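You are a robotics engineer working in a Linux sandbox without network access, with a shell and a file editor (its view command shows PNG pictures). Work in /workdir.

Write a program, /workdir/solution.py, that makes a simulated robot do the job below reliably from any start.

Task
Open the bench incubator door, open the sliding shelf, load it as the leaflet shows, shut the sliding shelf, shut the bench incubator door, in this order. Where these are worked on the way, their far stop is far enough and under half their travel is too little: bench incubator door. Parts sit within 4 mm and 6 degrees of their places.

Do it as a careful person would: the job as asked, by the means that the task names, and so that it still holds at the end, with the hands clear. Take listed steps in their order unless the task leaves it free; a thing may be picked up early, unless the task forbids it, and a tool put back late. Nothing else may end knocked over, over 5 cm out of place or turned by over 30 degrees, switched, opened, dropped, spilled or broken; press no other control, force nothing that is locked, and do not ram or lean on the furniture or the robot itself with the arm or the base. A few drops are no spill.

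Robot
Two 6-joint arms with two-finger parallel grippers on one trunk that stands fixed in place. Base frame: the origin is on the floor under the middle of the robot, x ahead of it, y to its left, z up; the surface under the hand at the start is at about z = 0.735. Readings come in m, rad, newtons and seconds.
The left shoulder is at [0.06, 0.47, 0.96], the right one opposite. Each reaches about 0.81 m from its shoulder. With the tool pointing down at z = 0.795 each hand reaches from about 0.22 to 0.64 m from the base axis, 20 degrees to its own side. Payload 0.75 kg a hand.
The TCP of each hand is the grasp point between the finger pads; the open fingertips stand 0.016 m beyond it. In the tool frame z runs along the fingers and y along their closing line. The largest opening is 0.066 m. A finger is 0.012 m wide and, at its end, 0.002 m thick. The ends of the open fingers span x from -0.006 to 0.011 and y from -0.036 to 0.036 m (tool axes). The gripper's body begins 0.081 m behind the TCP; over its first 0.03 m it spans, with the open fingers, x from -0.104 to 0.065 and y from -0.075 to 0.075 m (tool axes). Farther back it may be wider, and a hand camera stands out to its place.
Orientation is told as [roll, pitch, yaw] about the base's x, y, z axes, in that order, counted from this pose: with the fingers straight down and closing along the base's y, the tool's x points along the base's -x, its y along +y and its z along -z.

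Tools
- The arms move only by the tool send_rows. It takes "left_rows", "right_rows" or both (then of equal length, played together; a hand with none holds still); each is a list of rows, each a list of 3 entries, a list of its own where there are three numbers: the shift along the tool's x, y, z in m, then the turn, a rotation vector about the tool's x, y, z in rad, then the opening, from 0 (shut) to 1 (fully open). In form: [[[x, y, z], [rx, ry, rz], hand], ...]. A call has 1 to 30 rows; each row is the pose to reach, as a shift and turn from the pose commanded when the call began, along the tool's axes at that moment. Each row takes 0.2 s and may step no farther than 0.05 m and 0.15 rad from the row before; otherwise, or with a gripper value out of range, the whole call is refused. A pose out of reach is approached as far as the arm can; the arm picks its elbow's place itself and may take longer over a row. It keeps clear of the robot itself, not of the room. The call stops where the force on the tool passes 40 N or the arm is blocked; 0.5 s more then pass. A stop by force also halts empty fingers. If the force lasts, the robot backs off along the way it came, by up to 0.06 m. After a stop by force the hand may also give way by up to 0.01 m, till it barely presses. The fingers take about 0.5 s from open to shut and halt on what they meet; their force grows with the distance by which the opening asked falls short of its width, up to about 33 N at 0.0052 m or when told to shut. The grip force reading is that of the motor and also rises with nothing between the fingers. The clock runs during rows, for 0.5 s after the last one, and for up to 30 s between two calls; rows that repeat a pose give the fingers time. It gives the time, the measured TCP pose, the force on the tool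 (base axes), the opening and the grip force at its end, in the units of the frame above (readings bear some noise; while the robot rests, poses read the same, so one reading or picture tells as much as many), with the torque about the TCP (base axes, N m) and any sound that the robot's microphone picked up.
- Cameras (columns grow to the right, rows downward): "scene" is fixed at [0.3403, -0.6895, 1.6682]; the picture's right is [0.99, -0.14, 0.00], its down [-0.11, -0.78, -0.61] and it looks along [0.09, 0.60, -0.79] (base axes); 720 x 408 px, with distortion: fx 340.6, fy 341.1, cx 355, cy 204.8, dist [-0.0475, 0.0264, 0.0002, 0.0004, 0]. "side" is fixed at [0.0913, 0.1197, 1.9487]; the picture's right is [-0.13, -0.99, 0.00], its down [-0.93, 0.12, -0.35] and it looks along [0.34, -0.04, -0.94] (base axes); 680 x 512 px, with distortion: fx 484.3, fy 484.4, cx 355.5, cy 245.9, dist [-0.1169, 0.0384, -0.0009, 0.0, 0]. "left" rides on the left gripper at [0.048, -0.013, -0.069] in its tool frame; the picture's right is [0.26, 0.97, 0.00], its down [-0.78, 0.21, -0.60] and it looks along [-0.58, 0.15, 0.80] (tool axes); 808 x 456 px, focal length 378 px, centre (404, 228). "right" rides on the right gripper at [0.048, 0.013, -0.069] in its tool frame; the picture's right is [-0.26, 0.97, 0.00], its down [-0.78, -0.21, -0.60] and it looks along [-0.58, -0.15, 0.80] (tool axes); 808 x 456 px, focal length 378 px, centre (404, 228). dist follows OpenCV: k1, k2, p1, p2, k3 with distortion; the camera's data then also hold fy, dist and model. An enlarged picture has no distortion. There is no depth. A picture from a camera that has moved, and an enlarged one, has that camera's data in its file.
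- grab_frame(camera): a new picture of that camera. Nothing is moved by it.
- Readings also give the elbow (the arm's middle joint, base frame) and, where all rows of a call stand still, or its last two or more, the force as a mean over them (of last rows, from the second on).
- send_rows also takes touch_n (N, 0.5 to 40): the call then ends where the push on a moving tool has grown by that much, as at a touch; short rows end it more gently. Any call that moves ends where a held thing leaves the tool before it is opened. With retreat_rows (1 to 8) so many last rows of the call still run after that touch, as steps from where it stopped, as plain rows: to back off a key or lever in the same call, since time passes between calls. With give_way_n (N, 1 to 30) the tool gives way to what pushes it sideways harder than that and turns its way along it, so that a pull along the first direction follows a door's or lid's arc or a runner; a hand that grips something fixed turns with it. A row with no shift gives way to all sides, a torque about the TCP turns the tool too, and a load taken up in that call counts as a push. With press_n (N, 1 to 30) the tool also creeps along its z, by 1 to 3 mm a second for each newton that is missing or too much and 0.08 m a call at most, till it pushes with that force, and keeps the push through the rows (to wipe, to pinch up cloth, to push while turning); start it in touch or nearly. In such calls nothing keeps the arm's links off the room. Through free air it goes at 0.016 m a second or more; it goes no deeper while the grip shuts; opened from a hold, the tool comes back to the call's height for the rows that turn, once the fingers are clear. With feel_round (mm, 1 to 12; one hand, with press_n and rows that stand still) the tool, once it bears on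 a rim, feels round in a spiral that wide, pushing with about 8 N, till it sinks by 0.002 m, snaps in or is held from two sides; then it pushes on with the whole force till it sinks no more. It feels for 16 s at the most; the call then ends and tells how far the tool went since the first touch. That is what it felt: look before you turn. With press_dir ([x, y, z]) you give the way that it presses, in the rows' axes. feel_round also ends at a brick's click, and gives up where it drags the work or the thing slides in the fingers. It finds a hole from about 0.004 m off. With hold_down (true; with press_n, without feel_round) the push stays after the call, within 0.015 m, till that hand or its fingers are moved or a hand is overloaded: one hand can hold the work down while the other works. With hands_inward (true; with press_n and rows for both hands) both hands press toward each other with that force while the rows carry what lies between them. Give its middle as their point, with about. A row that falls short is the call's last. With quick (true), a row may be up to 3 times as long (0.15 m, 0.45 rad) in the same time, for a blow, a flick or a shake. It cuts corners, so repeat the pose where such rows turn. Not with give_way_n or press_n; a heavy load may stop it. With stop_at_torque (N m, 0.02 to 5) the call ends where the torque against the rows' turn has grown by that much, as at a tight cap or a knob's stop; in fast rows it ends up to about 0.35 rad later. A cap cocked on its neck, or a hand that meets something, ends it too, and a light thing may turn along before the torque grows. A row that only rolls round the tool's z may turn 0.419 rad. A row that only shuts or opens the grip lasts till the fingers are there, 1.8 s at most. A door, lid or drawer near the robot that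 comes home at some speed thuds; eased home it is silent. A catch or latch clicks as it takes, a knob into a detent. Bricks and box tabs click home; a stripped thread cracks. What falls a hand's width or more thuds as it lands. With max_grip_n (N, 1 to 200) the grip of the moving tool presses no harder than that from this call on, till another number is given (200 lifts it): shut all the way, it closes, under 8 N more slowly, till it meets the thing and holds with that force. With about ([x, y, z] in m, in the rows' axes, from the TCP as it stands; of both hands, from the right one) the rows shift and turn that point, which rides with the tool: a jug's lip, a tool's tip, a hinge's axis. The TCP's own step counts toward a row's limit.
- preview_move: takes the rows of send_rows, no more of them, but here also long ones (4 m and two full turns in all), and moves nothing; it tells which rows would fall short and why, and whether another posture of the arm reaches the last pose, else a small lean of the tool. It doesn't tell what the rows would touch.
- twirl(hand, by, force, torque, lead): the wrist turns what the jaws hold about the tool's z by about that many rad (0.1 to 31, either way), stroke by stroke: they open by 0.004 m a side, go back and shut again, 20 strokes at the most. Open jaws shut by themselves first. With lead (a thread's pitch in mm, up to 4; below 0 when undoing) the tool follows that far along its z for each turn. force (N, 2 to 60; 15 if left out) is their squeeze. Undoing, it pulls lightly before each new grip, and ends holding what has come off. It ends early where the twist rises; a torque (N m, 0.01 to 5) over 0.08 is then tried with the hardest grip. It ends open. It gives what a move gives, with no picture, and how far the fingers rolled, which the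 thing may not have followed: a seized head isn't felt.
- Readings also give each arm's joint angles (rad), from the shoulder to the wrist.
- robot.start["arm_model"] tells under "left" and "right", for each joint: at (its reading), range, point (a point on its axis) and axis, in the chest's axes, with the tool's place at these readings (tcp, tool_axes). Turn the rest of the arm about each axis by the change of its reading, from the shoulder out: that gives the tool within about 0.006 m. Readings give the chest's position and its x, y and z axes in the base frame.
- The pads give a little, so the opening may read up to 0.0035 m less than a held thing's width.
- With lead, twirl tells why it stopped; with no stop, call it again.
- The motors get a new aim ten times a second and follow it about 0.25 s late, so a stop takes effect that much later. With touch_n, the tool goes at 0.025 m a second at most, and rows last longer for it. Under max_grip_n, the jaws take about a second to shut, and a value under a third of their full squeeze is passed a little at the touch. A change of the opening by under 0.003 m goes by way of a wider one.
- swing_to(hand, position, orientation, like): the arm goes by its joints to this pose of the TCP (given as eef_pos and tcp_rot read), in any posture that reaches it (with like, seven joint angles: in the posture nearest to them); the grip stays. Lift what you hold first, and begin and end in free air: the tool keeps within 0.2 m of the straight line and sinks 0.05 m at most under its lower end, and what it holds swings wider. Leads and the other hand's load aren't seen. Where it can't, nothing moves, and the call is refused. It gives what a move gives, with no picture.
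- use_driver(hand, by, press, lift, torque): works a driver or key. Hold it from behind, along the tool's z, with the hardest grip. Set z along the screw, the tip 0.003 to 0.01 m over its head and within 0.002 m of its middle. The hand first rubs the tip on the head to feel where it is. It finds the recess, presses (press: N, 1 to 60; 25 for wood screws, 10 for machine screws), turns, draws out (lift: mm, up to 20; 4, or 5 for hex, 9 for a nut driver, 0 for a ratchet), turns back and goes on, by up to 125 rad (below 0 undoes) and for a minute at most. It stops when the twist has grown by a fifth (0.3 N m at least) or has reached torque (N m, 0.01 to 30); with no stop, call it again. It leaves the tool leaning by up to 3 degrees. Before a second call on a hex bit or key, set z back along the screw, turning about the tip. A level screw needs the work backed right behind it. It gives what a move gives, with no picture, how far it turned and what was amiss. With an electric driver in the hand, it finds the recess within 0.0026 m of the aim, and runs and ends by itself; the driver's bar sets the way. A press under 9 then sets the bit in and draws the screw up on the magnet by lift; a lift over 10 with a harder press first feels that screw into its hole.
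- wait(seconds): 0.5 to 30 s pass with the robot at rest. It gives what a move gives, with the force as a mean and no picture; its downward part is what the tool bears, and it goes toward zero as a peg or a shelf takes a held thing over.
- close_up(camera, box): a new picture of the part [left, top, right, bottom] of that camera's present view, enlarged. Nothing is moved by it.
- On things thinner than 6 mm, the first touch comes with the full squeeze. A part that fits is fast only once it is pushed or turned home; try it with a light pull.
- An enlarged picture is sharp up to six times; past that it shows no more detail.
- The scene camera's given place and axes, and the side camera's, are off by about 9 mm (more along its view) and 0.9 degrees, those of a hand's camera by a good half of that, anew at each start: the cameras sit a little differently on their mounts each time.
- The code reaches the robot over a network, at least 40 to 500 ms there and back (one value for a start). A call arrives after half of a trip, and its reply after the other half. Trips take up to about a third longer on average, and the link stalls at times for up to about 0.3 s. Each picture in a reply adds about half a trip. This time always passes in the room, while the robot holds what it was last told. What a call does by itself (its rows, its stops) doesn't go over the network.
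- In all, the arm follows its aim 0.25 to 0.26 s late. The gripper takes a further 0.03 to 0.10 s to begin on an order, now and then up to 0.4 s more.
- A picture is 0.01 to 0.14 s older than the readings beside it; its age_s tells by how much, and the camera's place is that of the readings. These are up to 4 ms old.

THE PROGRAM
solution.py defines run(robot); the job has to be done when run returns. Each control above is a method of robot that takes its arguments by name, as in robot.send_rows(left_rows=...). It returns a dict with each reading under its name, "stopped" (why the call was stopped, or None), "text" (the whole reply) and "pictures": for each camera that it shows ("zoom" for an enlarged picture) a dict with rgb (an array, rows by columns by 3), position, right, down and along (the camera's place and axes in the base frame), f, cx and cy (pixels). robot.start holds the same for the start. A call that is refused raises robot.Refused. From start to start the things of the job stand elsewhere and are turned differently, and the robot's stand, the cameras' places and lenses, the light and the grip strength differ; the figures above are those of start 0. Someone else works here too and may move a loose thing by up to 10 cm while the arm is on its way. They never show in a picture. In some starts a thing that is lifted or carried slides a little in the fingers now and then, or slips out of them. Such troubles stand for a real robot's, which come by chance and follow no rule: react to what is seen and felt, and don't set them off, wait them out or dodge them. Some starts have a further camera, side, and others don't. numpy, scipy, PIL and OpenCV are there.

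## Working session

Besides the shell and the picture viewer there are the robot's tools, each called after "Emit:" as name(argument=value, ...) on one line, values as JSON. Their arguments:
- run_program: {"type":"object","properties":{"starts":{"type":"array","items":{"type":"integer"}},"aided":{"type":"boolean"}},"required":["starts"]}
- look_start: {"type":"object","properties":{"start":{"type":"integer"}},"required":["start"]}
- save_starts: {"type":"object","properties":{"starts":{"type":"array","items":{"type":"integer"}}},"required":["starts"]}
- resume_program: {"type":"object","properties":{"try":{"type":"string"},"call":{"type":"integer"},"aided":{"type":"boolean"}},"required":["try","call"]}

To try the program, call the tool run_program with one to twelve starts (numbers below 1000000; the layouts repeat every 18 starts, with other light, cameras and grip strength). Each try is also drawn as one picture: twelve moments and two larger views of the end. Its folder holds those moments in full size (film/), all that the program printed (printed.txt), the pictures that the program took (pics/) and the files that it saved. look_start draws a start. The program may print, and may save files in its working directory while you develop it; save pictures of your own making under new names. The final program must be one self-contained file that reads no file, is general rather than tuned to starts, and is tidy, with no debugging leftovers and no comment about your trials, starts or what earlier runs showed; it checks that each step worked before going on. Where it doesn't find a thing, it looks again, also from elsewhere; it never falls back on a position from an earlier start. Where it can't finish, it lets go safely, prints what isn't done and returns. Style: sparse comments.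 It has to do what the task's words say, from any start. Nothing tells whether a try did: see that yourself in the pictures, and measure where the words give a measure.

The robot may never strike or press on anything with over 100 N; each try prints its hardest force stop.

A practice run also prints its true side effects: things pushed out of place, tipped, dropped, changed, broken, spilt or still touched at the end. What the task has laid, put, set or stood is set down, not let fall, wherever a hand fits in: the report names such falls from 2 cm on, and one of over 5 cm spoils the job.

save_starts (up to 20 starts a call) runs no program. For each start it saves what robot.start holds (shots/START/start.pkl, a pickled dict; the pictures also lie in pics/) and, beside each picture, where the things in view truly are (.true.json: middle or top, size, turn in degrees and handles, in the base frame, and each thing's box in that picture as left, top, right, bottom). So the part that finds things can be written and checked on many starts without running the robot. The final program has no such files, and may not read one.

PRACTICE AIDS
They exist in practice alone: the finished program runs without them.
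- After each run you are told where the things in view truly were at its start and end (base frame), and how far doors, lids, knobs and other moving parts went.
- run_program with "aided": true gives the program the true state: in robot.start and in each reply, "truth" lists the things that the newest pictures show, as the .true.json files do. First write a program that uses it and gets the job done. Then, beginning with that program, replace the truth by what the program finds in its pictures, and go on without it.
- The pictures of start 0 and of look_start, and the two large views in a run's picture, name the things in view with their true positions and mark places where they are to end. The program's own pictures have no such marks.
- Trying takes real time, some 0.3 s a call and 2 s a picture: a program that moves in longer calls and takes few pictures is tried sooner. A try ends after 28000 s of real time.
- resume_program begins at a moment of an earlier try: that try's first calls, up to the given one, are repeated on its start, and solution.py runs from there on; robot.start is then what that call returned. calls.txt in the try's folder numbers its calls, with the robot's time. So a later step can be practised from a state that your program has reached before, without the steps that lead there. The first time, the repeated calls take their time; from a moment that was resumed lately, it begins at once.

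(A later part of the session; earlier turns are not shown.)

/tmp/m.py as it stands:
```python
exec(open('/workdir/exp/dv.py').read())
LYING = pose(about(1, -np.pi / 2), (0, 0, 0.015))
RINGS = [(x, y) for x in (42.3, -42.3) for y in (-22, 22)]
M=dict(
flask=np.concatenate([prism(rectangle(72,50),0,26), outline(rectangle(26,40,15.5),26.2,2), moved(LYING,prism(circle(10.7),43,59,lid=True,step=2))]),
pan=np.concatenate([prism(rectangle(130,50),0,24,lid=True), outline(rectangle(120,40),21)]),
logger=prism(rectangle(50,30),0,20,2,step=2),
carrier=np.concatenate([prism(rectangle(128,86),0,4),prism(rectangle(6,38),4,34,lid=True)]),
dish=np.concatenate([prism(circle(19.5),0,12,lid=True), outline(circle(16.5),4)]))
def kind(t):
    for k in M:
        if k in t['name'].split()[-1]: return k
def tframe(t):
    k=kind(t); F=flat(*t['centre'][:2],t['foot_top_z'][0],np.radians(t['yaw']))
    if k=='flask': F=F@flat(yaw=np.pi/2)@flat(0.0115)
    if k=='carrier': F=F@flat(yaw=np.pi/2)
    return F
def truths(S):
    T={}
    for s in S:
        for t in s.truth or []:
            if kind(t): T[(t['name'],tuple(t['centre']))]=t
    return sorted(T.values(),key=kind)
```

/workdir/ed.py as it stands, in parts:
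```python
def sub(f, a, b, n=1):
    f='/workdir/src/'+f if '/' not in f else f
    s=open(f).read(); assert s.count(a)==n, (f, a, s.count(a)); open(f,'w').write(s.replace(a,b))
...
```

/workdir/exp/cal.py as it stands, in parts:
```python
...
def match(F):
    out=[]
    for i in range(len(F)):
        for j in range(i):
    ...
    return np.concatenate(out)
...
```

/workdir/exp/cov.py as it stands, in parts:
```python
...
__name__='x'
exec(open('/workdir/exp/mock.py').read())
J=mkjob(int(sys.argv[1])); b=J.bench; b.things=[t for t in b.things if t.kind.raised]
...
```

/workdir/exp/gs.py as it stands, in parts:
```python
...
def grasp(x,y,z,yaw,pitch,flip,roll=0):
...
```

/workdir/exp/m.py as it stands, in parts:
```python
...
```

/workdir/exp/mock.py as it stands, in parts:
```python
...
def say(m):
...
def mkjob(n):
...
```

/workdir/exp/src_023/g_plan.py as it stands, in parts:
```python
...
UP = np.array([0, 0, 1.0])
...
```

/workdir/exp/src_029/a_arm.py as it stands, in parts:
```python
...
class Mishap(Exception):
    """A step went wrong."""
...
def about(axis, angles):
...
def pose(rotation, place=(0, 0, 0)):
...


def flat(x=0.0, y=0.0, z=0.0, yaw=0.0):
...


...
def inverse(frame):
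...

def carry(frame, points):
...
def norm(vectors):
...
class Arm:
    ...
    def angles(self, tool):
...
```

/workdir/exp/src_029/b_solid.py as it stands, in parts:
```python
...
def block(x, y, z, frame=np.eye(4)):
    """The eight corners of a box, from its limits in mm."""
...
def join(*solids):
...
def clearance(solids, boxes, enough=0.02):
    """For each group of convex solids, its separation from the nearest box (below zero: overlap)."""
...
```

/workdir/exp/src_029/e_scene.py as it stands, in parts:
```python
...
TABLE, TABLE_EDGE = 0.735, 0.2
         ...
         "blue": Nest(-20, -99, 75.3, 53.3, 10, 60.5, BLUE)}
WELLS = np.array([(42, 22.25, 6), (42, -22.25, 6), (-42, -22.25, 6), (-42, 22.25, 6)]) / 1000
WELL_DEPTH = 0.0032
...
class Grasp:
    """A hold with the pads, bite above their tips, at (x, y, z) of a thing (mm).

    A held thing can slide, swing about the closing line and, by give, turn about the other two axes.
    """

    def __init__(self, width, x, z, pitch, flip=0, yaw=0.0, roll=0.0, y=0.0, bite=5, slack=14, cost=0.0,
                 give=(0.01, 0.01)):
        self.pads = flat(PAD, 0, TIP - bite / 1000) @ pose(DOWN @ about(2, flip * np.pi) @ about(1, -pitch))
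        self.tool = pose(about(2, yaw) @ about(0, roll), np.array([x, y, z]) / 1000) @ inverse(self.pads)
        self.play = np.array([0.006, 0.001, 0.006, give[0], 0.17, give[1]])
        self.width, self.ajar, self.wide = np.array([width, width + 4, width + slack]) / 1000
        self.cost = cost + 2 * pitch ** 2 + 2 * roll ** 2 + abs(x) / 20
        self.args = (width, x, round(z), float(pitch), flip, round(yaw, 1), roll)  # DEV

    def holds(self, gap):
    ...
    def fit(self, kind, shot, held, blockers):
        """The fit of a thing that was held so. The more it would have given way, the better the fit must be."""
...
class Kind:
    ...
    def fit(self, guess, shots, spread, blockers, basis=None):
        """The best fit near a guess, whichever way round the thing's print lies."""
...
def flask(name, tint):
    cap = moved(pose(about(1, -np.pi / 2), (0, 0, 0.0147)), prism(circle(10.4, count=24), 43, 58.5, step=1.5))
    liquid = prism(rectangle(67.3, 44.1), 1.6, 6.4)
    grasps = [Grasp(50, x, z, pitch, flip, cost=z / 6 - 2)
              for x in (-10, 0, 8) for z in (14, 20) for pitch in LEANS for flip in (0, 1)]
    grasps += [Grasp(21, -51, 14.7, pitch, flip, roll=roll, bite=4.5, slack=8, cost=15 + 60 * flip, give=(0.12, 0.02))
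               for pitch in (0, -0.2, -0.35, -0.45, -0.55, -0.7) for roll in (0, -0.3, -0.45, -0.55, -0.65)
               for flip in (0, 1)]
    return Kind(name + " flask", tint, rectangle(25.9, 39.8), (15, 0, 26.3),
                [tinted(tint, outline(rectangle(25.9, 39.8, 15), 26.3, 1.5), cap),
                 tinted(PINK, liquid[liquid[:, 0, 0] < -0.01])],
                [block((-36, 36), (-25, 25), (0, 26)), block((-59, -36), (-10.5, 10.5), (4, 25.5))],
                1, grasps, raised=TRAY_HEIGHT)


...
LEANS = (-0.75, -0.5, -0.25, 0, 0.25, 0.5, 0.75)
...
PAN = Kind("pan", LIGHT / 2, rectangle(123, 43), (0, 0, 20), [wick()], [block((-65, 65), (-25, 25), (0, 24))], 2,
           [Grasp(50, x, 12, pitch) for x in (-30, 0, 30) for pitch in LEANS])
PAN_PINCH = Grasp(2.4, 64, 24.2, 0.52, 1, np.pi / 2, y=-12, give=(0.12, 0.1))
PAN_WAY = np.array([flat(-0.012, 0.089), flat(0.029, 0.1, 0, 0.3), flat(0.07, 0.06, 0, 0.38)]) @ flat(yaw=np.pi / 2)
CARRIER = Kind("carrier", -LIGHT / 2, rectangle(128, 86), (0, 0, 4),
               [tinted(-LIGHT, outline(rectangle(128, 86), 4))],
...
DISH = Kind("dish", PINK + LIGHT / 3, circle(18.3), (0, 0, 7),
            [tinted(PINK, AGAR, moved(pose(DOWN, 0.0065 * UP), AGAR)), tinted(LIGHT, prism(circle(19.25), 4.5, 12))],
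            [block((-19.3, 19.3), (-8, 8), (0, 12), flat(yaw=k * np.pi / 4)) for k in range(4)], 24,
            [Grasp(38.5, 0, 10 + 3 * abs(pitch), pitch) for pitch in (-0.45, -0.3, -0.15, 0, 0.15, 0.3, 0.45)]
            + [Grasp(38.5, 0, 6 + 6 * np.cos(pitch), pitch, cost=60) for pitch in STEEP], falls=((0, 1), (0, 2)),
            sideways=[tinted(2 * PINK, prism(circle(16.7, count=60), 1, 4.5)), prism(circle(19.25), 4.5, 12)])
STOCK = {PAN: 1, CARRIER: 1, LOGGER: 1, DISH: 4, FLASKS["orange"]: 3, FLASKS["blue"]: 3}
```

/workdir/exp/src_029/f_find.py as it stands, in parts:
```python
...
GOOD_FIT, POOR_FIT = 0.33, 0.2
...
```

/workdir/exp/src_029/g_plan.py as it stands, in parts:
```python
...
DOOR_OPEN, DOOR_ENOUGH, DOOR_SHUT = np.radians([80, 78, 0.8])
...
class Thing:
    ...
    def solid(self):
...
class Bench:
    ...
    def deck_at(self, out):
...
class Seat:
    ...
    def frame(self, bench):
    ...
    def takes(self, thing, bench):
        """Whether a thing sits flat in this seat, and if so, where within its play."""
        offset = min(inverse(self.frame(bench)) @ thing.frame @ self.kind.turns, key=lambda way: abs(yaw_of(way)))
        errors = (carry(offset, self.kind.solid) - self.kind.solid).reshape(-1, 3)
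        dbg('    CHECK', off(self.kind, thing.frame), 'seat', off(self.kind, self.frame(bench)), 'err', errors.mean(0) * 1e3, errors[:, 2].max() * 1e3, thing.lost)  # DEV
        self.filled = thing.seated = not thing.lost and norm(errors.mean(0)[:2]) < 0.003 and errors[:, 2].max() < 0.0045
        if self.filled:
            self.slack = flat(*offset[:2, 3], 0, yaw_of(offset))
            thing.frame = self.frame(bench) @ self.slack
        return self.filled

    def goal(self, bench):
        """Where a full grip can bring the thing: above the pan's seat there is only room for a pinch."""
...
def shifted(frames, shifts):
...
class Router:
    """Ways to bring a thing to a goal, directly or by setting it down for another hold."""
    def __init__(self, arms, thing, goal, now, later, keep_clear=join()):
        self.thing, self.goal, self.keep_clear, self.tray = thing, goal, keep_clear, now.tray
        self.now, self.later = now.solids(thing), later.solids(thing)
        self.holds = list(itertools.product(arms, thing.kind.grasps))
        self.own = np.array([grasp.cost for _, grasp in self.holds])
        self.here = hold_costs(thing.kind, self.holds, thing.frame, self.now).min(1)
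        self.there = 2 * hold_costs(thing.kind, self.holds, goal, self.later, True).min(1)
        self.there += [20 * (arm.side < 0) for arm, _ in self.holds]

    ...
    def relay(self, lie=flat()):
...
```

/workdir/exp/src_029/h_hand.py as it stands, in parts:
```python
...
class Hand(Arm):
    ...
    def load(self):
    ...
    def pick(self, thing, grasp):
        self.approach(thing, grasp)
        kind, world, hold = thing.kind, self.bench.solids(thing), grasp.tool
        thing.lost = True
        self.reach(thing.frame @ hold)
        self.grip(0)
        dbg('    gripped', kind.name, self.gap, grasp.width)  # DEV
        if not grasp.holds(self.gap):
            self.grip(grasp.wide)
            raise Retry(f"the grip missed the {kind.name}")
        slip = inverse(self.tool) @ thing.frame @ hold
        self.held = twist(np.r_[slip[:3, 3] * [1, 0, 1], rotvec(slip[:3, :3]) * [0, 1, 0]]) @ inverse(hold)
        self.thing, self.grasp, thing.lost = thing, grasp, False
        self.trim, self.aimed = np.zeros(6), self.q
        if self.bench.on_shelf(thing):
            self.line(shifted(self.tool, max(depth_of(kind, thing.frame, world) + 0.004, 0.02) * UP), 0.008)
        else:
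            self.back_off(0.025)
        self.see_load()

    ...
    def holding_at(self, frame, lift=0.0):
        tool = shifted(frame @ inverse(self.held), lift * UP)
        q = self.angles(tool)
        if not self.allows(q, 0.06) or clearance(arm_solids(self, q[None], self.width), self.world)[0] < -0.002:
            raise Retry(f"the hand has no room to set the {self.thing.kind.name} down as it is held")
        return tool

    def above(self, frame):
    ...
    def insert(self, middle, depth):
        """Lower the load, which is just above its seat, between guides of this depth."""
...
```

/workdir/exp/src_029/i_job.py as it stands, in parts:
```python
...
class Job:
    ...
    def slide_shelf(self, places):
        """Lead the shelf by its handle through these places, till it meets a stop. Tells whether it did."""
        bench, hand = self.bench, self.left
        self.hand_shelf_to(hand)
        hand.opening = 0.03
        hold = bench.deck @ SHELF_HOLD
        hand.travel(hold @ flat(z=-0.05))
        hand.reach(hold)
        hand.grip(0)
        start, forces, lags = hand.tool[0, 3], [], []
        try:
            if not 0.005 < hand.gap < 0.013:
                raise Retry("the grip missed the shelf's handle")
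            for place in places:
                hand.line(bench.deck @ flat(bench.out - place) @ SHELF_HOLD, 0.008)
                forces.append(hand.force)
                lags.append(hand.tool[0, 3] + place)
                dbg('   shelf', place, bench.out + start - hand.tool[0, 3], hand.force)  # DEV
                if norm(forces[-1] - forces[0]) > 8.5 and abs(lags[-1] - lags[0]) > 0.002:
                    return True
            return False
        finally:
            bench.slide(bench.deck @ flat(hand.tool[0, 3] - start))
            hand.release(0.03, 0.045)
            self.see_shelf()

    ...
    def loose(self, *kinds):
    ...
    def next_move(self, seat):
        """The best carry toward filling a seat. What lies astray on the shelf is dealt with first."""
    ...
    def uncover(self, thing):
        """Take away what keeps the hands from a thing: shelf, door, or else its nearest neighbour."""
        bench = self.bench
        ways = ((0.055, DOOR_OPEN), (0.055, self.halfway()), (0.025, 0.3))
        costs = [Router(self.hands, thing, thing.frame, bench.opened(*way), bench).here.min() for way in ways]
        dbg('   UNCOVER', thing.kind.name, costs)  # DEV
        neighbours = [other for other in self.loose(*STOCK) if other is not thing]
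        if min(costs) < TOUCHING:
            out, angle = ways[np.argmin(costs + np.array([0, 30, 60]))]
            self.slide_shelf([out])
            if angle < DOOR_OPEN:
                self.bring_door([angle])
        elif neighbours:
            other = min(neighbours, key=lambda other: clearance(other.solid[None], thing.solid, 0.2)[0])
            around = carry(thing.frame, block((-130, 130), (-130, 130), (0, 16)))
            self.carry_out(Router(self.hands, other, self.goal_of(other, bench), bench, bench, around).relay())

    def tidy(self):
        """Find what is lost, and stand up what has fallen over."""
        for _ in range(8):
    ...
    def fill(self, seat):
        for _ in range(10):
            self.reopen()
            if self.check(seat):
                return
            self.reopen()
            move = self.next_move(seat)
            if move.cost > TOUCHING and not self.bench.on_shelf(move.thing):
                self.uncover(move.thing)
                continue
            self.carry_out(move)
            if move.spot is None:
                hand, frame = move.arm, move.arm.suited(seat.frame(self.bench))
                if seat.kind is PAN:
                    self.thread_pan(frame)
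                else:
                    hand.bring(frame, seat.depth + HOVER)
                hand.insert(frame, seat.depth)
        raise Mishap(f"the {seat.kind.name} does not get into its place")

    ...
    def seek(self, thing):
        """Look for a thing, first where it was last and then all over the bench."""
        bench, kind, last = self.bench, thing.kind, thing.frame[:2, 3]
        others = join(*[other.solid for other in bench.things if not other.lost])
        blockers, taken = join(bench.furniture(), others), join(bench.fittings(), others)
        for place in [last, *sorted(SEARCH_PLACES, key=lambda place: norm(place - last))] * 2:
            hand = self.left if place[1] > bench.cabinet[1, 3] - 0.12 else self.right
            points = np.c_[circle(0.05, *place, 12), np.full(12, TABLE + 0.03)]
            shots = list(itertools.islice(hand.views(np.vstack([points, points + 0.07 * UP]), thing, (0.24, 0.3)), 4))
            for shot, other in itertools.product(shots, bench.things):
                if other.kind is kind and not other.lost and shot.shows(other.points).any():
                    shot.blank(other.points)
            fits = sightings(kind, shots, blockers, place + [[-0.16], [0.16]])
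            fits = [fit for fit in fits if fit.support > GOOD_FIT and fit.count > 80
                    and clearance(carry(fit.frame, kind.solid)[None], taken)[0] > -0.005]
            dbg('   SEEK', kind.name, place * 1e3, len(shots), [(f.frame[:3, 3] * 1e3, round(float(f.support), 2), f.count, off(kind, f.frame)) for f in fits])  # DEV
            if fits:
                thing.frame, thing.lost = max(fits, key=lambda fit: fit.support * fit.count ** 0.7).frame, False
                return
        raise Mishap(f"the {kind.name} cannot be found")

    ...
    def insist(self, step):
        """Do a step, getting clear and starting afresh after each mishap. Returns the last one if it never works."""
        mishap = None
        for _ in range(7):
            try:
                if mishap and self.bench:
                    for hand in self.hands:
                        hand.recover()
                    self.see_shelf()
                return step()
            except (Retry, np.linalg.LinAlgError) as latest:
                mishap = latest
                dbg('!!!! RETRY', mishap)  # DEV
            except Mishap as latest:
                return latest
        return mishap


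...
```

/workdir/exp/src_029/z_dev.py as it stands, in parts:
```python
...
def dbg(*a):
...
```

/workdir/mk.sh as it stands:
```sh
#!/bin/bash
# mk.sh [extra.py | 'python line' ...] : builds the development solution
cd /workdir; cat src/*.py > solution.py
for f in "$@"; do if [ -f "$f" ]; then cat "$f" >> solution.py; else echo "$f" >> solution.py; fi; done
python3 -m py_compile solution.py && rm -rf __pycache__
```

```bash
cd /workdir && cat > /tmp/e.py <<'E'
import sys; sys.path.insert(0,'/workdir')
from ed import *
sub('h_hand.py','''        tool = shifted(frame @ inverse(self.held), lift * UP)
        q = self.angles(tool)
''','''        tool = frame @ inverse(self.held)
        q = self.angles(shifted(tool, max(lift, 0) * UP))
''')
sub('h_hand.py','''as it is held")
        return tool
''','''as it is held")
        return shifted(tool, lift * UP)
''')
sub('e_scene.py','WELLS = np.array([(42, 22.25, 6), (42, -22.25, 6), (-42, -22.25, 6), (-42, 22.25, 6)]) / 1000',
    'WELLS = np.array([(1, 1, 1), (1, -1, 1), (-1, -1, 1), (-1, 1, 1)]) * [0.0414, 0.0218, 0.006]')
sub('g_plan.py','''        self.filled = thing.seated = not thing.lost and norm(errors.mean(0)[:2]) < 0.003 and errors[:, 2].max() < 0.0045
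''','''        self.filled = thing.seated = (not thing.lost and errors[:, 2].max() < min(self.depth, 0.0045)
                                      and norm(errors.mean(0)[:2]) < (0.006 if thing.seated else 0.004))
''')
sub('e_scene.py','''           [Grasp(50, x, 12, pitch) for x in (-30, 0, 30) for pitch in LEANS])
''','''           [Grasp(50, x, 12, pitch) for x in (-30, 0, 30) for pitch in LEANS]
           + [Grasp(2.4, 64, 24.2, pitch, flip, np.pi / 2, cost=150, give=(0.12, 0.1))
              for pitch in (-0.52, 0.52) for flip in (0, 1)])
''')
sub('e_scene.py','''               for pitch in (0, -0.2, -0.35, -0.45, -0.55, -0.7) for roll in (0, -0.3, -0.45, -0.55, -0.65)
''','''               for pitch in (0, -0.2, -0.35, -0.45, -0.55, -0.7) for roll in (0.55, 0, -0.3, -0.45, -0.55, -0.65)
''')
sub('g_plan.py','self.there += [20 * (arm.side < 0)','self.there += [50 * (arm.side < 0)')
sub('i_job.py','''                if norm(forces[-1] - forces[0]) > 8.5 and abs(lags[-1] - lags[0]) > 0.002:
''','''                rises = norm(forces[-2:] - forces[0])
                if rises[-1] > 8.5 and (rises[0] > 5 or abs(lags[-1] - lags[0]) > 0.002):
''')
sub('i_job.py','''        neighbours = [other for other in self.loose(*STOCK) if other is not thing]
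''','''        around = carry(flat(*thing.frame[:2, 3], TABLE), block((-110, 110), (-110, 110), (0, 50)))
        neighbours = [other for other in self.loose(*STOCK)
                      if other is not thing and clearance(other.solid[None], around)[0] < 0]
''')
sub('i_job.py','''            around = carry(thing.frame, block((-130, 130), (-130, 130), (0, 16)))
''','')
sub('i_job.py','''bench, bench, around).relay())
''','''bench, bench, around).relay())
        else:
            raise Mishap(f"no hand can get at the {thing.kind.name}")
''')
E
python3 /tmp/e.py; export OMP_NUM_THREADS=1; (python3 exp/cov.py 8 pan > /tmp/c1 & python3 exp/cov.py 8 flask > /tmp/c2; wait); cat /tmp/c1 /tmp/c2 | cut -c1-52 | grep '[0-9] .*[1-9]'
```

```text
pan   y from -0.55 to 0.15  | as opened
0.460   .  .  .  .  .  .  .  .  1  .  .  .  .  .  # 
blue flask   y from -0.55 to 0.15  | as opened
0.245   .  .  .  .  .  .  .  .  .  .  .  .  .  .  1 
0.255   .  .  .  .  .  .  .  .  .  .  .  .  .  .  1 
0.430   .  .  .  .  .  .  .  .  1  1  1  .  .  1  1 
0.460   .  .  .  .  .  .  .  .  1  3  6  4  4  4  . 
0.550   .  .  .  .  .  .  .  1  #  #  #  #  #  #  # 
0.580   .  .  .  .  .  .  .  1  #  #  #  #  #  #  # 
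0.610   .  .  .  .  .  .  1  1  #  #  #  #  #  #  # 
```

```bash
cd /workdir; export OMP_NUM_THREADS=1; (OUT=.191 timeout 500 python3 exp/mock.py 9 17 > /tmp/m1.txt 2>&1 & timeout 500 python3 exp/mock.py 8 15 > /tmp/m2.txt 2>&1; wait); tail -n 8 /tmp/m1.txt /tmp/m2.txt | cut -c1-200; ./mk.sh 'LAST_STEP = 6'
```

```text
==> /tmp/m1.txt <==
9 ok {'rows': 5745, 'pics': 158, 'moves': 21, 'worst': np.float64(98.72312253192224), 'margin': 0.015} 124
17 ok {'rows': 6018, 'pics': 162, 'moves': 22, 'worst': np.float64(150.18892089811504), 'margin': 0.015} 122

==> /tmp/m2.txt <==
8 ok {'rows': 6196, 'pics': 162, 'moves': 22, 'worst': np.float64(80.44158241023024), 'margin': 0.011} 119
15 ok {'rows': 6411, 'pics': 166, 'moves': 23, 'worst': np.float64(172.18648836410415), 'margin': 0.015} 133
```

Emit:
resume_program(try="029_start206", call=256, aided=true)

```text
start 206: the program ran to its end; ended at 1106 s after 209 calls; force stops 0; side effects: bi door is still touched; picture: runs/030_start206/film.png
truly, at the start (base frame, m): bench incubator door middle [0.498, 0.011, 0.871], turned to 0.0 degrees (shut 0.0, open 150.0); sliding shelf middle [0.628, -0.003, 0.824], slid to 0.0 (shut 0.0, open 0.235); orange-capped flask middle [0.324, 0.404, 0.772], turned -87.0 degrees; blue-capped flask middle [0.325, 0.307, 0.772], turned -92.0 degrees; orange-capped flask middle [0.324, 0.235, 0.772], turned -88.0 degrees; blue-capped flask middle [0.438, 0.394, 0.772], turned -92.0 degrees; blue-capped flask middle [0.44, 0.314, 0.772], turned -79.0 degrees; orange-capped flask middle [0.446, 0.225, 0.772], turned -94.0 degrees; dish carrier middle [0.289, -0.263, 0.752], turned -77.0 degrees; small culture dish middle [0.384, 0.036, 0.741], turned -61.0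 degrees; small culture dish middle [0.277, -0.493, 0.741], turned -117.0 degrees; small culture dish middle [0.315, -0.049, 0.741], turned 170.0 degrees; small culture dish middle [0.314, -0.125, 0.741], turned 1.0 degrees; wick pan middle [0.481, -0.319, 0.747], turned -162.0 degrees; temperature logger middle [0.47, -0.22, 0.745], turned 161.0 degrees
truly, at the end (base frame, m): bench incubator door middle [0.326, -0.146, 0.871], turned to 79.8 degrees (shut 0.0, open 150.0); sliding shelf middle [0.571, -0.003, 0.824], slid to 0.0566 (shut 0.0, open 0.235); orange-capped flask middle [0.324, 0.404, 0.772], turned -87.0 degrees; blue-capped flask middle [0.325, 0.307, 0.772], turned -92.0 degrees; orange-capped flask middle [0.324, 0.235, 0.772], turned -88.0 degrees; blue-capped flask middle [0.438, 0.394, 0.772], turned -92.0 degrees; blue-capped flask middle [0.44, 0.314, 0.772], turned -79.0 degrees; orange-capped flask middle [0.446, 0.225, 0.772], turned -94.0 degrees; dish carrier middle [0.289, -0.263, 0.752], turned -77.0 degrees; small culture dish middle [0.417, 0.501, 0.741], turned 179.0 degrees; small culture dish middle [0.277, -0.493, 0.741], turned -117.0 degrees; small culture dish middle [0.437, 0.55, 0.741], turned -70.0 degrees; small culture dish middle [0.359, 0.504, 0.741], turned -14.0 degrees; wick pan middle [0.237, -0.032, 0.747], turned -97.0 degrees; temperature logger middle [0.47, -0.22, 0.745], turned 161.0 degrees; light switch rocker middle [0.45, 0.645, 1.193], turned to 7.0 degrees (shut -7.0, open 7.0)
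truly, parts that move: bench incubator door turns from 0 (shut) to 150 (open) degrees: 0 at the start, 0 to 80 on the way, 79.8 at the end; sliding shelf slides from 0 (shut) to 235 (open) mm: 0 at the start, 0 to 201.6 on the way, 56.6 at the end; light switch rocker turns from -7 (shut) to 7 (open) degrees: 7 at the start, 7 to 7 on the way, 7 at the end
Stopped while loading part 1 (pan): the left arm was stopped: stopped in row 1 (left hand): the held thing left the tool; the commanded pose is now the measured one. Not done: loading part 1 (pan)
```

```bash
cd /workdir; ./lg 030_start206 | grep -v ' fit \|aim' | cut -c1-190 | head -90
```

```text
[206] resumed /workdir/runs/029_start206/state_206_466.1.pkl 566.7
[210] ==== STEP 5 loading part 1 (pan) t 569.1 cpu 1
[210] MOVE pan right 41 (50, 0, 12, 0.0, 0, 0.0, 0.0) [478.2 -319.9] (([265., -25.]), 1.57)
[215] MISSES? pan 0.0 108 [0. 0. 0.2] [241.9, -285.6, -0.2] -64.3deg tilt0
[219] !!!! RETRY the pan is not where it was
[230] shelf 3 0.49 1752 [0.4 0.2 -0.7] [-0.9 1.4 -0.7] [80.0, 0.2012]
[239] SEEK pan [478.2 -319.9] 4 [(([573.2, -326.7, 888.5]), 0.37, 163, '[341.8, -292.4, 152.5] 7.7deg tilt0')]
[239] MOVE pan left 0 (2.4, 64, 24, 0.52, 1, 1.6, 0.0) [573.2 -326.7] None
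[239] !!!! RETRY the pan is not where it was
[249] shelf 3 0.47 1816 [0.1 -0.2 -0.4] [-0.9 1.2 -0.4] [79.9, 0.2011]
[260] SEEK pan [572.6 -327.2] 4 [(([678.6, -335.2, 880.5]), 0.41, 174, '[442.1, -300.4, 145.5] 4.3deg tilt0')]
[260] MOVE pan left 0 (2.4, 64, 24, 0.52, 1, 1.6, 0.0) [678.6 -335.2] None
[260] !!!! RETRY the pan is not where it was
[270] shelf 3 0.49 1727 [0.1 -0.2 -0.8] [-0.9 1. -0.8] [79.9, 0.201]
[279] SEEK pan [678.9 -335.2] 4 []
[287] SEEK pan [480. -320.] 4 [(([347.8, -252.3, 850.3]), 0.33, 171, '[111.5, -218.1, 115.3] 8.0deg tilt0'), (([400.5, -306.2, 885.3]), 0.33, 182, '[162.6, -271.9, 150.2] 8.0deg tilt0')]
[287] MOVE pan left 0 (2.4, 64, 24, 0.52, 1, 1.6, 0.0) [400.5 -306.2] None
[287] !!!! RETRY the pan is not where it was
[298] shelf 3 0.47 1938 [0.2 0.2 -0.6] [-0.9 1.2 -0.6] [79.9, 0.2008]
[310] SEEK pan [400.4 -306.] 4 []
[319] SEEK pan [480. -320.] 4 [(([346.6, -280. , 849.2]), 0.42, 182, '[110.3, -245.7, 114.2] 8.1deg tilt0')]
[319] MOVE pan left 0 (2.4, 64, 24, 0.52, 1, 1.6, 0.0) [346.6 -280.] None
[327] !!!! RETRY the pan is not where it was
[336] shelf 3 0.46 1806 [0.1 0.1 -0.4] [-0.9 1.3 -0.4] [79.9, 0.2006]
[346] SEEK pan [347.3 -280.] 4 []
[354] SEEK pan [300. -320.] 4 []
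[362] SEEK pan [480. -320.] 4 []
[373] SEEK pan [300. -140.] 4 [(([236.1, -34.3, 735.2]), 0.79, 133, '[-0.3, -0.0, 0.2] 0.4deg tilt0'), (([230.5, -76.7, 735.2]), 0.39, 174, '[-5.8, -42.4, 0.2] 0.6deg tilt0'), (([181.4, -237
[373] UNCOVER pan [1.0313489794072017, 0.0015338652212841186, 0.0]
[377] reach [1.9 -1.4 1.]
[378] reach [1.7 -1.5 0.2]
[379] reach [-1.2 -2.6 1.3]
[382] shelf 0.055 0.0576 [-12.3 16.2 6.]
[394] shelf 3 0.44 1107 [0.1 -0.5 -0.6] [-0.9 0.7 -0.6] [79.9, 0.0566]
[394] MOVE pan left 199 (2.4, 64, 24, -0.52, 0, 1.6, 0.0) [236.1 -34.3] (([315., 550.]), 0.39)
[400] reach [-0.7 -1.3 1.9]
[401] reach [-0.3 -2.2 1.5]
[402] reach [-0.4 -2.1 1.4]
[404] gripped pan 0.0024 0.0024
[405] !!!! RETRY the pan slipped out
[406] REPLY ['stopped in row 1 (left hand): the held thing left the tool; the commanded pose is now the measured one']
[406] !!!! RETRY the left arm was stopped: stopped in row 1 (left hand): the held thing left the tool; the commanded pose is now the measured one
[415] ==== STEP 6 END t 1106.3 cpu 87
[415] cpu 87.1648 MB 138
```

```bash
cd /workdir && cat src/f_find.py; cat > /tmp/a.py <<'E'
import pickle,numpy as np
np.set_printoptions(precision=4,suppress=True,linewidth=200)
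st,L=pickle.load(open('runs/030_start206/log.pkl','rb'))
for i in range(398,412):
    e=L[i-207]; r=e['read']; T=[(t['centre'],t['tilt'],t['yaw']) for t in e['reply'].get('truth') or [] if t['name']=='wick pan']
    print(i,e['name'],len(e['args'].get('left_rows',[])),np.array(r['left_eef_pos']),np.array(r['left_tcp_rot']),np.array(r['left_wrist_force']),r['left_opening'],r['left_gripper_force'],r.get('heard'),T)
E
python3 /tmp/a.py; ls runs/030_start206/pics | tail -8
```

```text
# ---------------------------------------------------------------- finding things

CELL = 0.002
GOOD_FIT, POOR_FIT = 0.33, 0.2
AREA = np.array([(0.18, -0.7), (0.76, 0.72)])
FLOORS = TABLE + np.array([0, TRAY_HEIGHT, 0.092, 0.114, 0.144])


def likeness(shot, tint):
    """How much of a tint each pixel has, against the picture's own grey."""
    rgb = cv2.blur(shot.rgb, (3, 3)).astype(np.float32) + 20
    return np.log(rgb) @ np.float32(tint) * 2.5


def slopes(shots, tint, low, size, height, blockers):
    """A map, at one height, of how the likeness to a tint changes, averaged over the pictures."""
    total, views = np.zeros((2, *size), np.float32), np.full(size, 0.15, np.float32)
    for shot in shots:
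        first, last = (np.clip((shot.eye[:2] + reach - low) / CELL, 0, size).astype(int) for reach in (-0.3, 0.3))
        if min(last - first) < 8:
            continue
        window = np.s_[first[0]:last[0], first[1]:last[1]]
        points = np.dstack([*(np.mgrid[window] * CELL + low[:, None, None]), np.full(last - first, height)])
        coarse = points[2::4, 2::4]
        seen = shot.shows(coarse.reshape(-1, 3), blockers).reshape(coarse.shape[:2]).astype(np.float32)
        seen = cv2.resize(seen, points.shape[1::-1]) > 0.99
        weight = seen * unit(shot.eye - points)[..., 2] ** 2
        pixels = shot.project(points).astype(np.float32)
        level = cv2.remap(likeness(shot, tint), pixels[..., 0], pixels[..., 1], cv2.INTER_LINEAR)
        slope = np.array(np.gradient(cv2.GaussianBlur(level, (0, 0), 0.8)))
        total[(..., *window)] += weight * slope / (np.hypot(*slope) + 0.15)
        views[window] += weight
    return total / views


def spot(kind, shots, floor, blockers, area=AREA, most=3):
    """Fits of the likeliest things of a kind that stand at the height of floor."""
    size = ((area[1] - area[0]) / CELL).astype(int)
    field = slopes(shots, kind.tint, area[0], size, floor + kind.mark_at[2], blockers)
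    yaws, scores = np.arange(1 if kind.round else 30) * np.pi / 30, []
    for yaw in yaws:
        shape = np.zeros((91, 91), np.uint8)
        corners = kind.mark @ about(2, yaw)[:2, :2].T / (1000 * CELL) + 45
        cv2.fillPoly(shape, [np.round(corners[:, ::-1] * 16).astype(np.int32)], 255, cv2.LINE_AA, 4)
        pattern = np.array(np.gradient(shape.astype(np.float32)))
        pattern /= np.hypot(*pattern).sum()
        scores.append(sum(cv2.filter2D(field[k], -1, pattern[k], borderType=cv2.BORDER_CONSTANT) for k in (0, 1)))
    best, fits = np.max(scores, 0), []
    for _ in range(most):
        i, j = np.unravel_index(best.argmax(), size)
        if best[i, j] < 0.12:
            break
        place = flat(*(area[0] + CELL * np.array([i, j])), floor, yaws[np.argmax([score[i, j] for score in scores])])
        spread = [0.005, 0.005, 0.005, 0, 0, 0 if kind.round else 0.12]
        fit = max((Fit(kind.edges, place @ flat(yaw=yaw) @ flat(-kind.mark_at[0]), shots, spread, blockers)
                   for yaw in (0, np.pi)), key=lambda fit: fit.support * fit.count)
        fit.score = best[i, j]  # DEV
        fits.append(fit)
        cv2.circle(best, (int(j), int(i)), 15, 0, -1)
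    return fits


def sightings(kind, shots, blockers, area):
    """Fits of a thing that may have come down on anything, and in any of its lies."""
    for floor, lie in itertools.product(FLOORS, kind.lies):
        for fit in spot(kind.lying(lie), shots, floor, blockers, area):
            fit.frame = fit.frame @ lie
            doubtful = lie[2, 2] > 0.5 and 0.1 < fit.support < GOOD_FIT
            yield kind.fit_leaning(fit.frame, shots, blockers) if doubtful else fit


def find_cabinet(shots):
    """The incubator's frame, by way of its two red displays."""
    digits = [np.zeros((0, 3))]
    for shot in shots:
        red, green, blue = cv2.split(shot.rgb.astype(np.float32))
        lit = (red > 90) & (red > 2.5 * np.maximum(green, blue)) & (cv2.blur(green, (9, 9)) < 60)
        digits.append(shot.on_level(np.argwhere(lit)[:, ::-1], TABLE + 0.224))
    digits = np.concatenate(digits)[:, :2]
    digits = digits[((digits > AREA[0]) & (digits < AREA[1])).all(1)]
    if len(digits) < 30:
        return None
    some = digits[::1 + len(digits) // 500]
    crowd = (np.abs(some[:, None] - some) < [0.02, 0.065]).all(2)
    x, y = np.percentile(some[crowd[crowd.sum(1).argmax()]], [10, 90], axis=0).mean(0)
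    fit = best_fit(Fit(CABINET_EDGES, flat(x, y + 0.094 + shift, TABLE), shots, [0.015, 0.015, 0.006, 0, 0, 0.06])
                   for shift in (-0.02, 0, 0.02))
    dbg('cabinet', len(digits), x, y + 0.094, fit.support, fit.count, fit.frame[:3, 3] * 1e3, np.degrees(yaw_of(fit.frame)))  # DEV
    return fit.frame if fit.support > 0.3 else None
398 send_rows 25 [0.2503 0.027  0.8075] [ 0.026 -0.518  2.988] [-5.3  9.3  3.3] 0.0162 0.1 None [([0.239, -0.034, 0.747], 0, -98.0)]
399 grab_frame 0 [0.2503 0.027  0.8075] [ 0.026 -0.518  2.988] [-5.3  9.3  3.3] 0.0162 0.1 None [([0.239, -0.034, 0.747], 0, -98.0)]
400 send_rows 5 [0.2491 0.0271 0.774 ] [ 0.026 -0.525  2.988] [-8.6 15.1  6.6] 0.0162 0.2 None [([0.239, -0.034, 0.747], 0, -98.0)]
401 send_rows 2 [0.2495 0.0262 0.7736] [ 0.037 -0.525  2.983] [ 2.9 -3.2  8.7] 0.016 0.1 None [([0.239, -0.034, 0.747], 0, -98.0)]
402 send_rows 2 [0.2494 0.0263 0.7735] [ 0.037 -0.525  2.992] [ 2.1 -3.1  9.4] 0.0163 0.2 None [([0.239, -0.034, 0.747], 0, -98.0)]
403 send_rows 2 [0.2494 0.0266 0.7735] [ 0.035 -0.526  2.99 ] [-2.2  3.   9.7] 0.0165 1.3 None [([0.239, -0.034, 0.747], 0, -98.0)]
404 send_rows 1 [0.2493 0.0273 0.774 ] [ 0.028 -0.524  2.995] [ 4.6 -5.8 10.9] 0.0024 27.1 None [([0.239, -0.034, 0.747], 0, -97.0)]
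405 send_rows 4 [0.2468 0.0269 0.7976] [ 0.021 -0.529  2.993] [-0.3 -0.2 -8.9] 0.0001 21.6 None [([0.237, -0.032, 0.747], 0, -97.0)]
406 send_rows 1 [0.2472 0.0264 0.7984] [ 0.023 -0.526  2.993] [-4.8  7.2 -0.7] 0.0001 21.4 None [([0.237, -0.032, 0.747], 0, -97.0)]
407 swing_to 0 [0.2473 0.0263 0.7985] [ 0.023 -0.526  2.993] [-3.   6.  -1.4] 0.0001 21.3 None [([0.237, -0.032, 0.747], 0, -97.0)]
408 send_rows 1 [0.2473 0.0262 0.7986] [ 0.023 -0.526  2.993] [-3.7  5.2 -1.9] 0.0001 21.1 None [([0.237, -0.032, 0.747], 0, -97.0)]
409 send_rows 1 [0.2473 0.0261 0.7987] [ 0.023 -0.526  2.991] [-3.1  6.7 -1.9] 0.0001 21.3 None [([0.237, -0.032, 0.747], 0, -97.0)]
410 send_rows 1 [0.2474 0.0259 0.7989] [ 0.023 -0.526  2.991] [-4.   5.7 -1. ] 0.0061 0.1 None [([0.237, -0.032, 0.747], 0, -97.0)]
411 send_rows 4 [0.2479 0.0258 0.8279] [ 0.028 -0.52   2.988] [-0.6  1.4 -9.2] 0.0061 0.1 None [([0.237, -0.032, 0.747], 0, -97.0)]
494_left.json
494_left.png
497_left.json
497_left.png
500_left.json
500_left.png
503_left.json
503_left.png
```

```bash
cd /workdir && cat exp/sl.py; python3 exp/sl.py 029 2>&1 | tail -40
```

```text
# sl.py glob: slip-outs
import sys,glob,pickle,re,numpy as np
np.set_printoptions(precision=0,suppress=True,linewidth=200)
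for d in sorted(glob.glob('runs/'+sys.argv[1])):
    if not glob.glob(d+'/log.pkl'): continue
    st,L=pickle.load(open(d+'/log.pkl','rb')); lines=open(d+'/dbg.txt').readlines(); n=0
    for k,l in enumerate(lines):
        m=re.match(r'\[(\d+)\]\s+MOVE (.*) (left|right) \d+ (\(.*?\))',l)
        if m: kind,arm,args=m[2],m[3],m[4]
        m=re.match(r'\[(\d+)\]\s+gripped',l)
        if m: g=L[int(m[1])-1]['read']; n+=1
        m=re.match(r'\[(\d+)\] REPLY.*left the tool',l)
        if m:
            r=L[int(m[1])-1]['read']; sk=[x for x in lines[k:] if 'SEEK' in x and 'tilt' in x][:1]
            print(d[5:],m[1],'pick',n,kind,arm,args,'dt',round(r['time_s']-g['time_s'],1),'from',np.array(g[arm+'_eef_pos'])*1e3,'by',(np.array(r[arm+'_eef_pos'])-g[arm+'_eef_pos'])*1e3,'thud' in l,re.findall(r'tilt\d+',sk[0])[:1] if sk else '')
```

```bash
cd /workdir && python3 exp/sl.py '0[23]*' 2>&1 | tail -40; cat > /tmp/a.py <<'E'
import glob,re,numpy as np
for f in sorted(glob.glob('runs/02[3469]_start*/dbg.txt')):
    out=[]; ins=False
    for l in open(f):
        if 'gripped' in l: ins=False; n=0
        if ' aim ' in l: ins=True
        m=re.match(r'\[(\d+)\]\s+load ([a-z ]+) (\S+) \d+ \[(.*?)\]',l)
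        if m and not ins:
            v=np.array(list(map(float,m[4].split()))); n+=1
            if float(m[3])>.33 and (np.hypot(v[0],v[2])>3.5 or abs(v[4])>100): out.append(f'{m[1]}:{m[2].split()[-1]}#{n}({v[0]:.0f},{v[2]:.0f},{v[4]:.0f})')
    print(f[5:-8],' '.join(out))
E
python3 /tmp/a.py
```

```text
Traceback (most recent call last):
  File "/workdir/exp/sl.py", line 11, in <module>
    if m: g=L[int(m[1])-1]['read']; n+=1
            ~^^^^^^^^^^^^^
IndexError: list index out of range
023_start0 262:pan#4(-3,-3,-140) 304:pan#1(3,3,-26) 886:flask#2(-1,1,-136)
023_start1 91:pan#1(-5,-1,-5) 97:pan#2(4,4,10) 229:logger#1(-0,-4,-4)
023_start2 96:pan#2(-3,7,9) 120:carrier#2(-3,5,2) 212:pan#2(3,-2,10)
023_start3 
023_start5 327:carrier#1(1,4,-9) 787:flask#1(-0,1,157) 878:flask#3(-6,-1,25)
023_start7 
023_start8 
023_start9 219:pan#2(-7,-1,14)
024_start1 168:pan#1(3,-2,8) 173:pan#2(-3,1,-20) 445:dish#2(-0,-6,10) 538:dish#2(-0,-5,18) 626:dish#2(-0,-4,-26) 754:dish#2(-0,-4,35)
024_start10 118:dish#2(-0,-4,-12) 736:flask#1(5,-3,-42)
024_start11 
024_start12 376:carrier#2(-0,-4,-8)
024_start13 163:dish#2(0,-4,-1) 267:pan#2(-1,-6,-18)
024_start14 481:carrier#2(-0,-4,4)
024_start2 136:carrier#2(-3,-7,-159) 220:pan#1(3,-2,3) 390:carrier#2(1,-6,8)
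024_start3 200:pan#1(6,1,-6) 205:pan#2(-4,1,-18)
024_start6 308:pan#1(-2,3,180) 427:logger#2(-0,-9,-99) 902:flask#2(1,-0,112)
024_start8 213:pan#2(-7,6,22) 227:pan#4(4,-3,-8) 257:pan#2(-4,3,9)
026_start20 
026_start22 
026_start24 
026_start26 
026_start33 
026_start34 
026_start35 242:pan#1(3,-2,-14) 361:logger#2(0,-4,-72)
026_start36 
026_start41 296:logger#2(1,-1,-238) 313:logger#1(3,1,-20)
026_start43 
029_start202 90:pan#1(1,-8,-34) 190:pan#1(4,-2,-6) 467:dish#2(-1,-4,14) 762:flask#2(0,-4,-31)
029_start203 312:logger#1(4,0,-26)
029_start204 98:pan#2(0,-8,-41) 234:pan#2(-1,-7,4)
029_start205 
029_start206 223:pan#2(-0,-4,-5) 498:flask#2(2,-7,-127)
029_start207 
029_start210 
029_start211 241:pan#1(2,-3,-15)
029_start212 97:pan#2(3,-2,10)
029_start213 349:carrier#1(-2,3,-6) 750:flask#2(0,-6,-55)
029_start214 
029_start215 356:logger#3(4,-1,-11)
```

```bash
cd /workdir && cat > /tmp/e.py <<'E'
import sys; sys.path.insert(0,'/workdir')
from ed import *
sub('e_scene.py','''           + [Grasp(2.4, 64, 24.2,''','''           + [Grasp(50, 0, 17, 0, roll=roll, cost=60, give=(0.1, 0.01), squares=True) for roll in (-0.2, 0.2)]
           + [Grasp(2.4, 64, 24.2,''')
sub('e_scene.py','''                 give=(0.01, 0.01)):
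''','''                 give=(0.01, 0.01), squares=False):
''')
sub('e_scene.py','''        self.tool = pose(about(2, yaw) @ about(0, roll), np.array([x, y, z]) / 1000) @ inverse(self.pads)
''','''        self.tool, self.closed = (pose(about(2, yaw) @ about(0, [roll, 0 if squares else roll]),
                                       np.array([x, y, z]) / 1000) @ inverse(self.pads))
''')
sub('e_scene.py','''turn about the other two axes.
''','''turn about the other two axes.
    A thing with flat sides squares up to rolled fingers as they close.
''')
sub('h_hand.py','[0, 1, 0]]) @ inverse(hold)','[0, 1, 0]]) @ inverse(grasp.closed)')
sub('i_job.py','''            fits = [fit for fit in fits if fit.support > GOOD_FIT and fit.count > 80
                    and clearance(carry(fit.frame, kind.solid)[None], taken)[0] > -0.005]
''','''            fits = [fit for fit in fits if fit.support > GOOD_FIT and fit.count > 80
                    and clearance(carry(fit.frame, kind.solid)[None], taken)[0] > -0.005
                    and clearance(carry(fit.frame, kind.solid)[None] - 0.01 * UP, blockers)[0] < 0]
''')
sub('i_job.py','for _ in range(7):','for _ in range(10):')
E
python3 /tmp/e.py; cat > exp/t3.py <<'E'
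import sys
__name__='x'
exec(open('/workdir/exp/mock.py').read())
for x,y,a in ((.236,-.034,-8),(.226,0,3),(.22,0.05,0),(.25,-.05,10),(.24,.1,-15)):
    J=mkjob(8); b=J.bench; b.things=[t for t in b.things if t.kind is not DISH]; b.angle=DOOR_OPEN; b.deck=b.deck_at(.2); J.drawn=.2
    t=J.loose(PAN)[0]; t.frame=flat(x,y,TABLE,np.radians(90+a))
    R=Router(J.hands,t,J.seats[0].goal(b),b,b); print(x,y,a,[(R.holds[k][0].name,R.holds[k][1].args,round(R.here[k]),round(R.there[k])) for k in np.argsort(R.here)[:3]])
    m=J.next_move(J.seats[0]); say(m)
E
V=1 OMP_NUM_THREADS=1 python3 exp/t3.py
```

```text
0.236 -0.034 -8 [('right', (50, 0, 17, 0.0, 0, 0.0, 0.2), 5, 10050), ('left', (50, 0, 17, 0.0, 0, 0.0, 0.2), 8, 4), ('left', (50, 30, 12, 0.75, 0, 0.0, 0.0), 614, 14)]
2s pan left 72 (50, 0, 17, 0.0, 0, 0.0, 0.2) [ 0.24 -0.03] (array([0.42, 0.09]), np.float64(1.57))
0.226 0 3 [('left', (2.4, 64, 24, -0.52, 0, 1.6, 0.0), 0, 1155), ('right', (2.4, 64, 24, 0.52, 1, 1.6, 0.0), 651, 10050), ('right', (50, 0, 17, 0.0, 0, 0.0, -0.2), 1044, 10050)]
3s pan left 186 (2.4, 64, 24, -0.52, 0, 1.6, 0.0) [0.23 0.  ] (array([0.4 , 0.53]), np.float64(2.75))
0.22 0.05 0 [('left', (2.4, 64, 24, -0.52, 0, 1.6, 0.0), 0, 1155), ('right', (2.4, 64, 24, 0.52, 1, 1.6, 0.0), 0, 10050), ('left', (2.4, 64, 24, 0.52, 1, 1.6, 0.0), 5, 0)]
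4s pan left 159 (2.4, 64, 24, 0.52, 1, 1.6, 0.0) [0.22 0.05] (array([0.42, 0.09]), np.float64(1.57))
0.25 -0.05 10 [('right', (50, 0, 17, 0.0, 0, 0.0, 0.2), 526, 10050), ('left', (50, 0, 17, 0.0, 0, 0.0, 0.2), 533, 4), ('right', (50, 0, 12, 0.0, 0, 0.0, 0.0), 551, 10050)]
4s pan left 597 (50, 0, 17, 0.0, 0, 0.0, 0.2) [ 0.25 -0.05] (array([0.42, 0.09]), np.float64(1.57))
0.24 0.1 -15 [('right', (2.4, 64, 24, 0.52, 1, 1.6, 0.0), 4, 10050), ('left', (50, 0, 17, 0.0, 0, 0.0, -0.2), 5, 4), ('left', (50, 0, 17, 0.0, 0, 0.0, 0.2), 7, 4)]
5s pan left 68 (50, 0, 17, 0.0, 0, 0.0, -0.2) [0.24 0.1 ] (array([0.42, 0.09]), np.float64(1.57))
```

```bash
cd /workdir; ./mk.sh 'LAST_STEP = 6'
```

```text
(no output)
```

Emit:
resume_program(try="029_start206", call=256, aided=true)

```text
start 206: the program ran to its end; ended at 736 s after 64 calls; force stops 0; side effects: bi door is still touched; picture: runs/031_start206/film.png
truly, at the start (base frame, m): bench incubator door middle [0.498, 0.011, 0.871], turned to 0.0 degrees (shut 0.0, open 150.0); sliding shelf middle [0.628, -0.003, 0.824], slid to 0.0 (shut 0.0, open 0.235); orange-capped flask middle [0.324, 0.404, 0.772], turned -87.0 degrees; blue-capped flask middle [0.325, 0.307, 0.772], turned -92.0 degrees; orange-capped flask middle [0.324, 0.235, 0.772], turned -88.0 degrees; blue-capped flask middle [0.438, 0.394, 0.772], turned -92.0 degrees; blue-capped flask middle [0.44, 0.314, 0.772], turned -79.0 degrees; orange-capped flask middle [0.446, 0.225, 0.772], turned -94.0 degrees; dish carrier middle [0.289, -0.263, 0.752], turned -77.0 degrees; small culture dish middle [0.384, 0.036, 0.741], turned -61.0 degrees; small culture dish middle [0.277, -0.493, 0.741], turned -117.0 degrees; small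 culture dish middle [0.315, -0.049, 0.741], turned 170.0 degrees; small culture dish middle [0.314, -0.125, 0.741], turned 1.0 degrees; wick pan middle [0.481, -0.319, 0.747], turned -162.0 degrees; temperature logger middle [0.47, -0.22, 0.745], turned 161.0 degrees
truly, at the end (base frame, m): bench incubator door middle [0.326, -0.146, 0.871], turned to 79.9 degrees (shut 0.0, open 150.0); sliding shelf middle [0.427, -0.003, 0.824], slid to 0.201 (shut 0.0, open 0.235); deck of the sliding shelf top [0.431, 0.0, 0.823], turned -90.0 degrees; orange-capped flask middle [0.324, 0.404, 0.772], turned -87.0 degrees; blue-capped flask middle [0.325, 0.307, 0.772], turned -92.0 degrees; orange-capped flask middle [0.324, 0.235, 0.772], turned -88.0 degrees; blue-capped flask middle [0.438, 0.394, 0.772], turned -92.0 degrees; blue-capped flask middle [0.44, 0.314, 0.772], turned -79.0 degrees; orange-capped flask middle [0.446, 0.225, 0.772], turned -94.0 degrees; dish carrier middle [0.289, -0.263, 0.752], turned -77.0 degrees; small culture dish middle [0.417, 0.501, 0.741], turned 179.0 degrees; small culture dish middle [0.277, -0.493, 0.741], turned -117.0 degrees; small culture dish middle [0.437, 0.55, 0.741], turned -70.0 degrees; small culture dish middle [0.359, 0.504, 0.741], turned -14.0 degrees; wick pan middle [0.239, -0.034, 0.747], turned -98.0 degrees; temperature logger middle [0.47, -0.22, 0.745], turned 161.0 degrees
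truly, parts that move: bench incubator door turns from 0 (shut) to 150 (open) degrees: 0 at the start, 0 to 80 on the way, 79.9 at the end; sliding shelf slides from 0 (shut) to 235 (open) mm: 0 at the start, 0 to 201.4 on the way, 201 at the end
Stopped while loading part 1 (pan): no hand can get at the pan. Not done: loading part 1 (pan)
```

```bash
cd /workdir; ./lg 031_start206 | grep -v ' fit \|aim' | cut -c1-230 | head -60
```

```text
[210] resumed /workdir/runs/030_start206/state_210_569.1.pkl 566.7
[214] ==== STEP 5 loading part 1 (pan) t 569.0 cpu 1
[214] MOVE pan right 41 (50, 0, 12, 0.0, 0, 0.0, 0.0) [478.2 -319.9] (([265., -25.]), 1.57)
[219] MISSES? pan 0.0 108 [0. 0. 0.2] [241.9, -285.6, -0.2] -64.3deg tilt0
[223] !!!! RETRY the pan is not where it was
[234] shelf 3 0.49 1762 [0.3 0.1 -0.4] [-1. 1.3 -0.4] [80.0, 0.2012]
[243] SEEK pan [478.2 -319.9] 4 []
[251] SEEK pan [480. -320.] 4 []
[259] SEEK pan [300. -320.] 4 []
[269] SEEK pan [480. -140.] 4 [(([523.3, -75.4, 760.3]), 0.52, 81, '[286.9, -41.1, 25.3] 8.1deg tilt0')]
[269] UNCOVER pan [5000.0, 5000.0, 5000.0]
[274] ==== STEP 6 END t 736.3 cpu 32
[274] cpu 32.1311 MB 136
```

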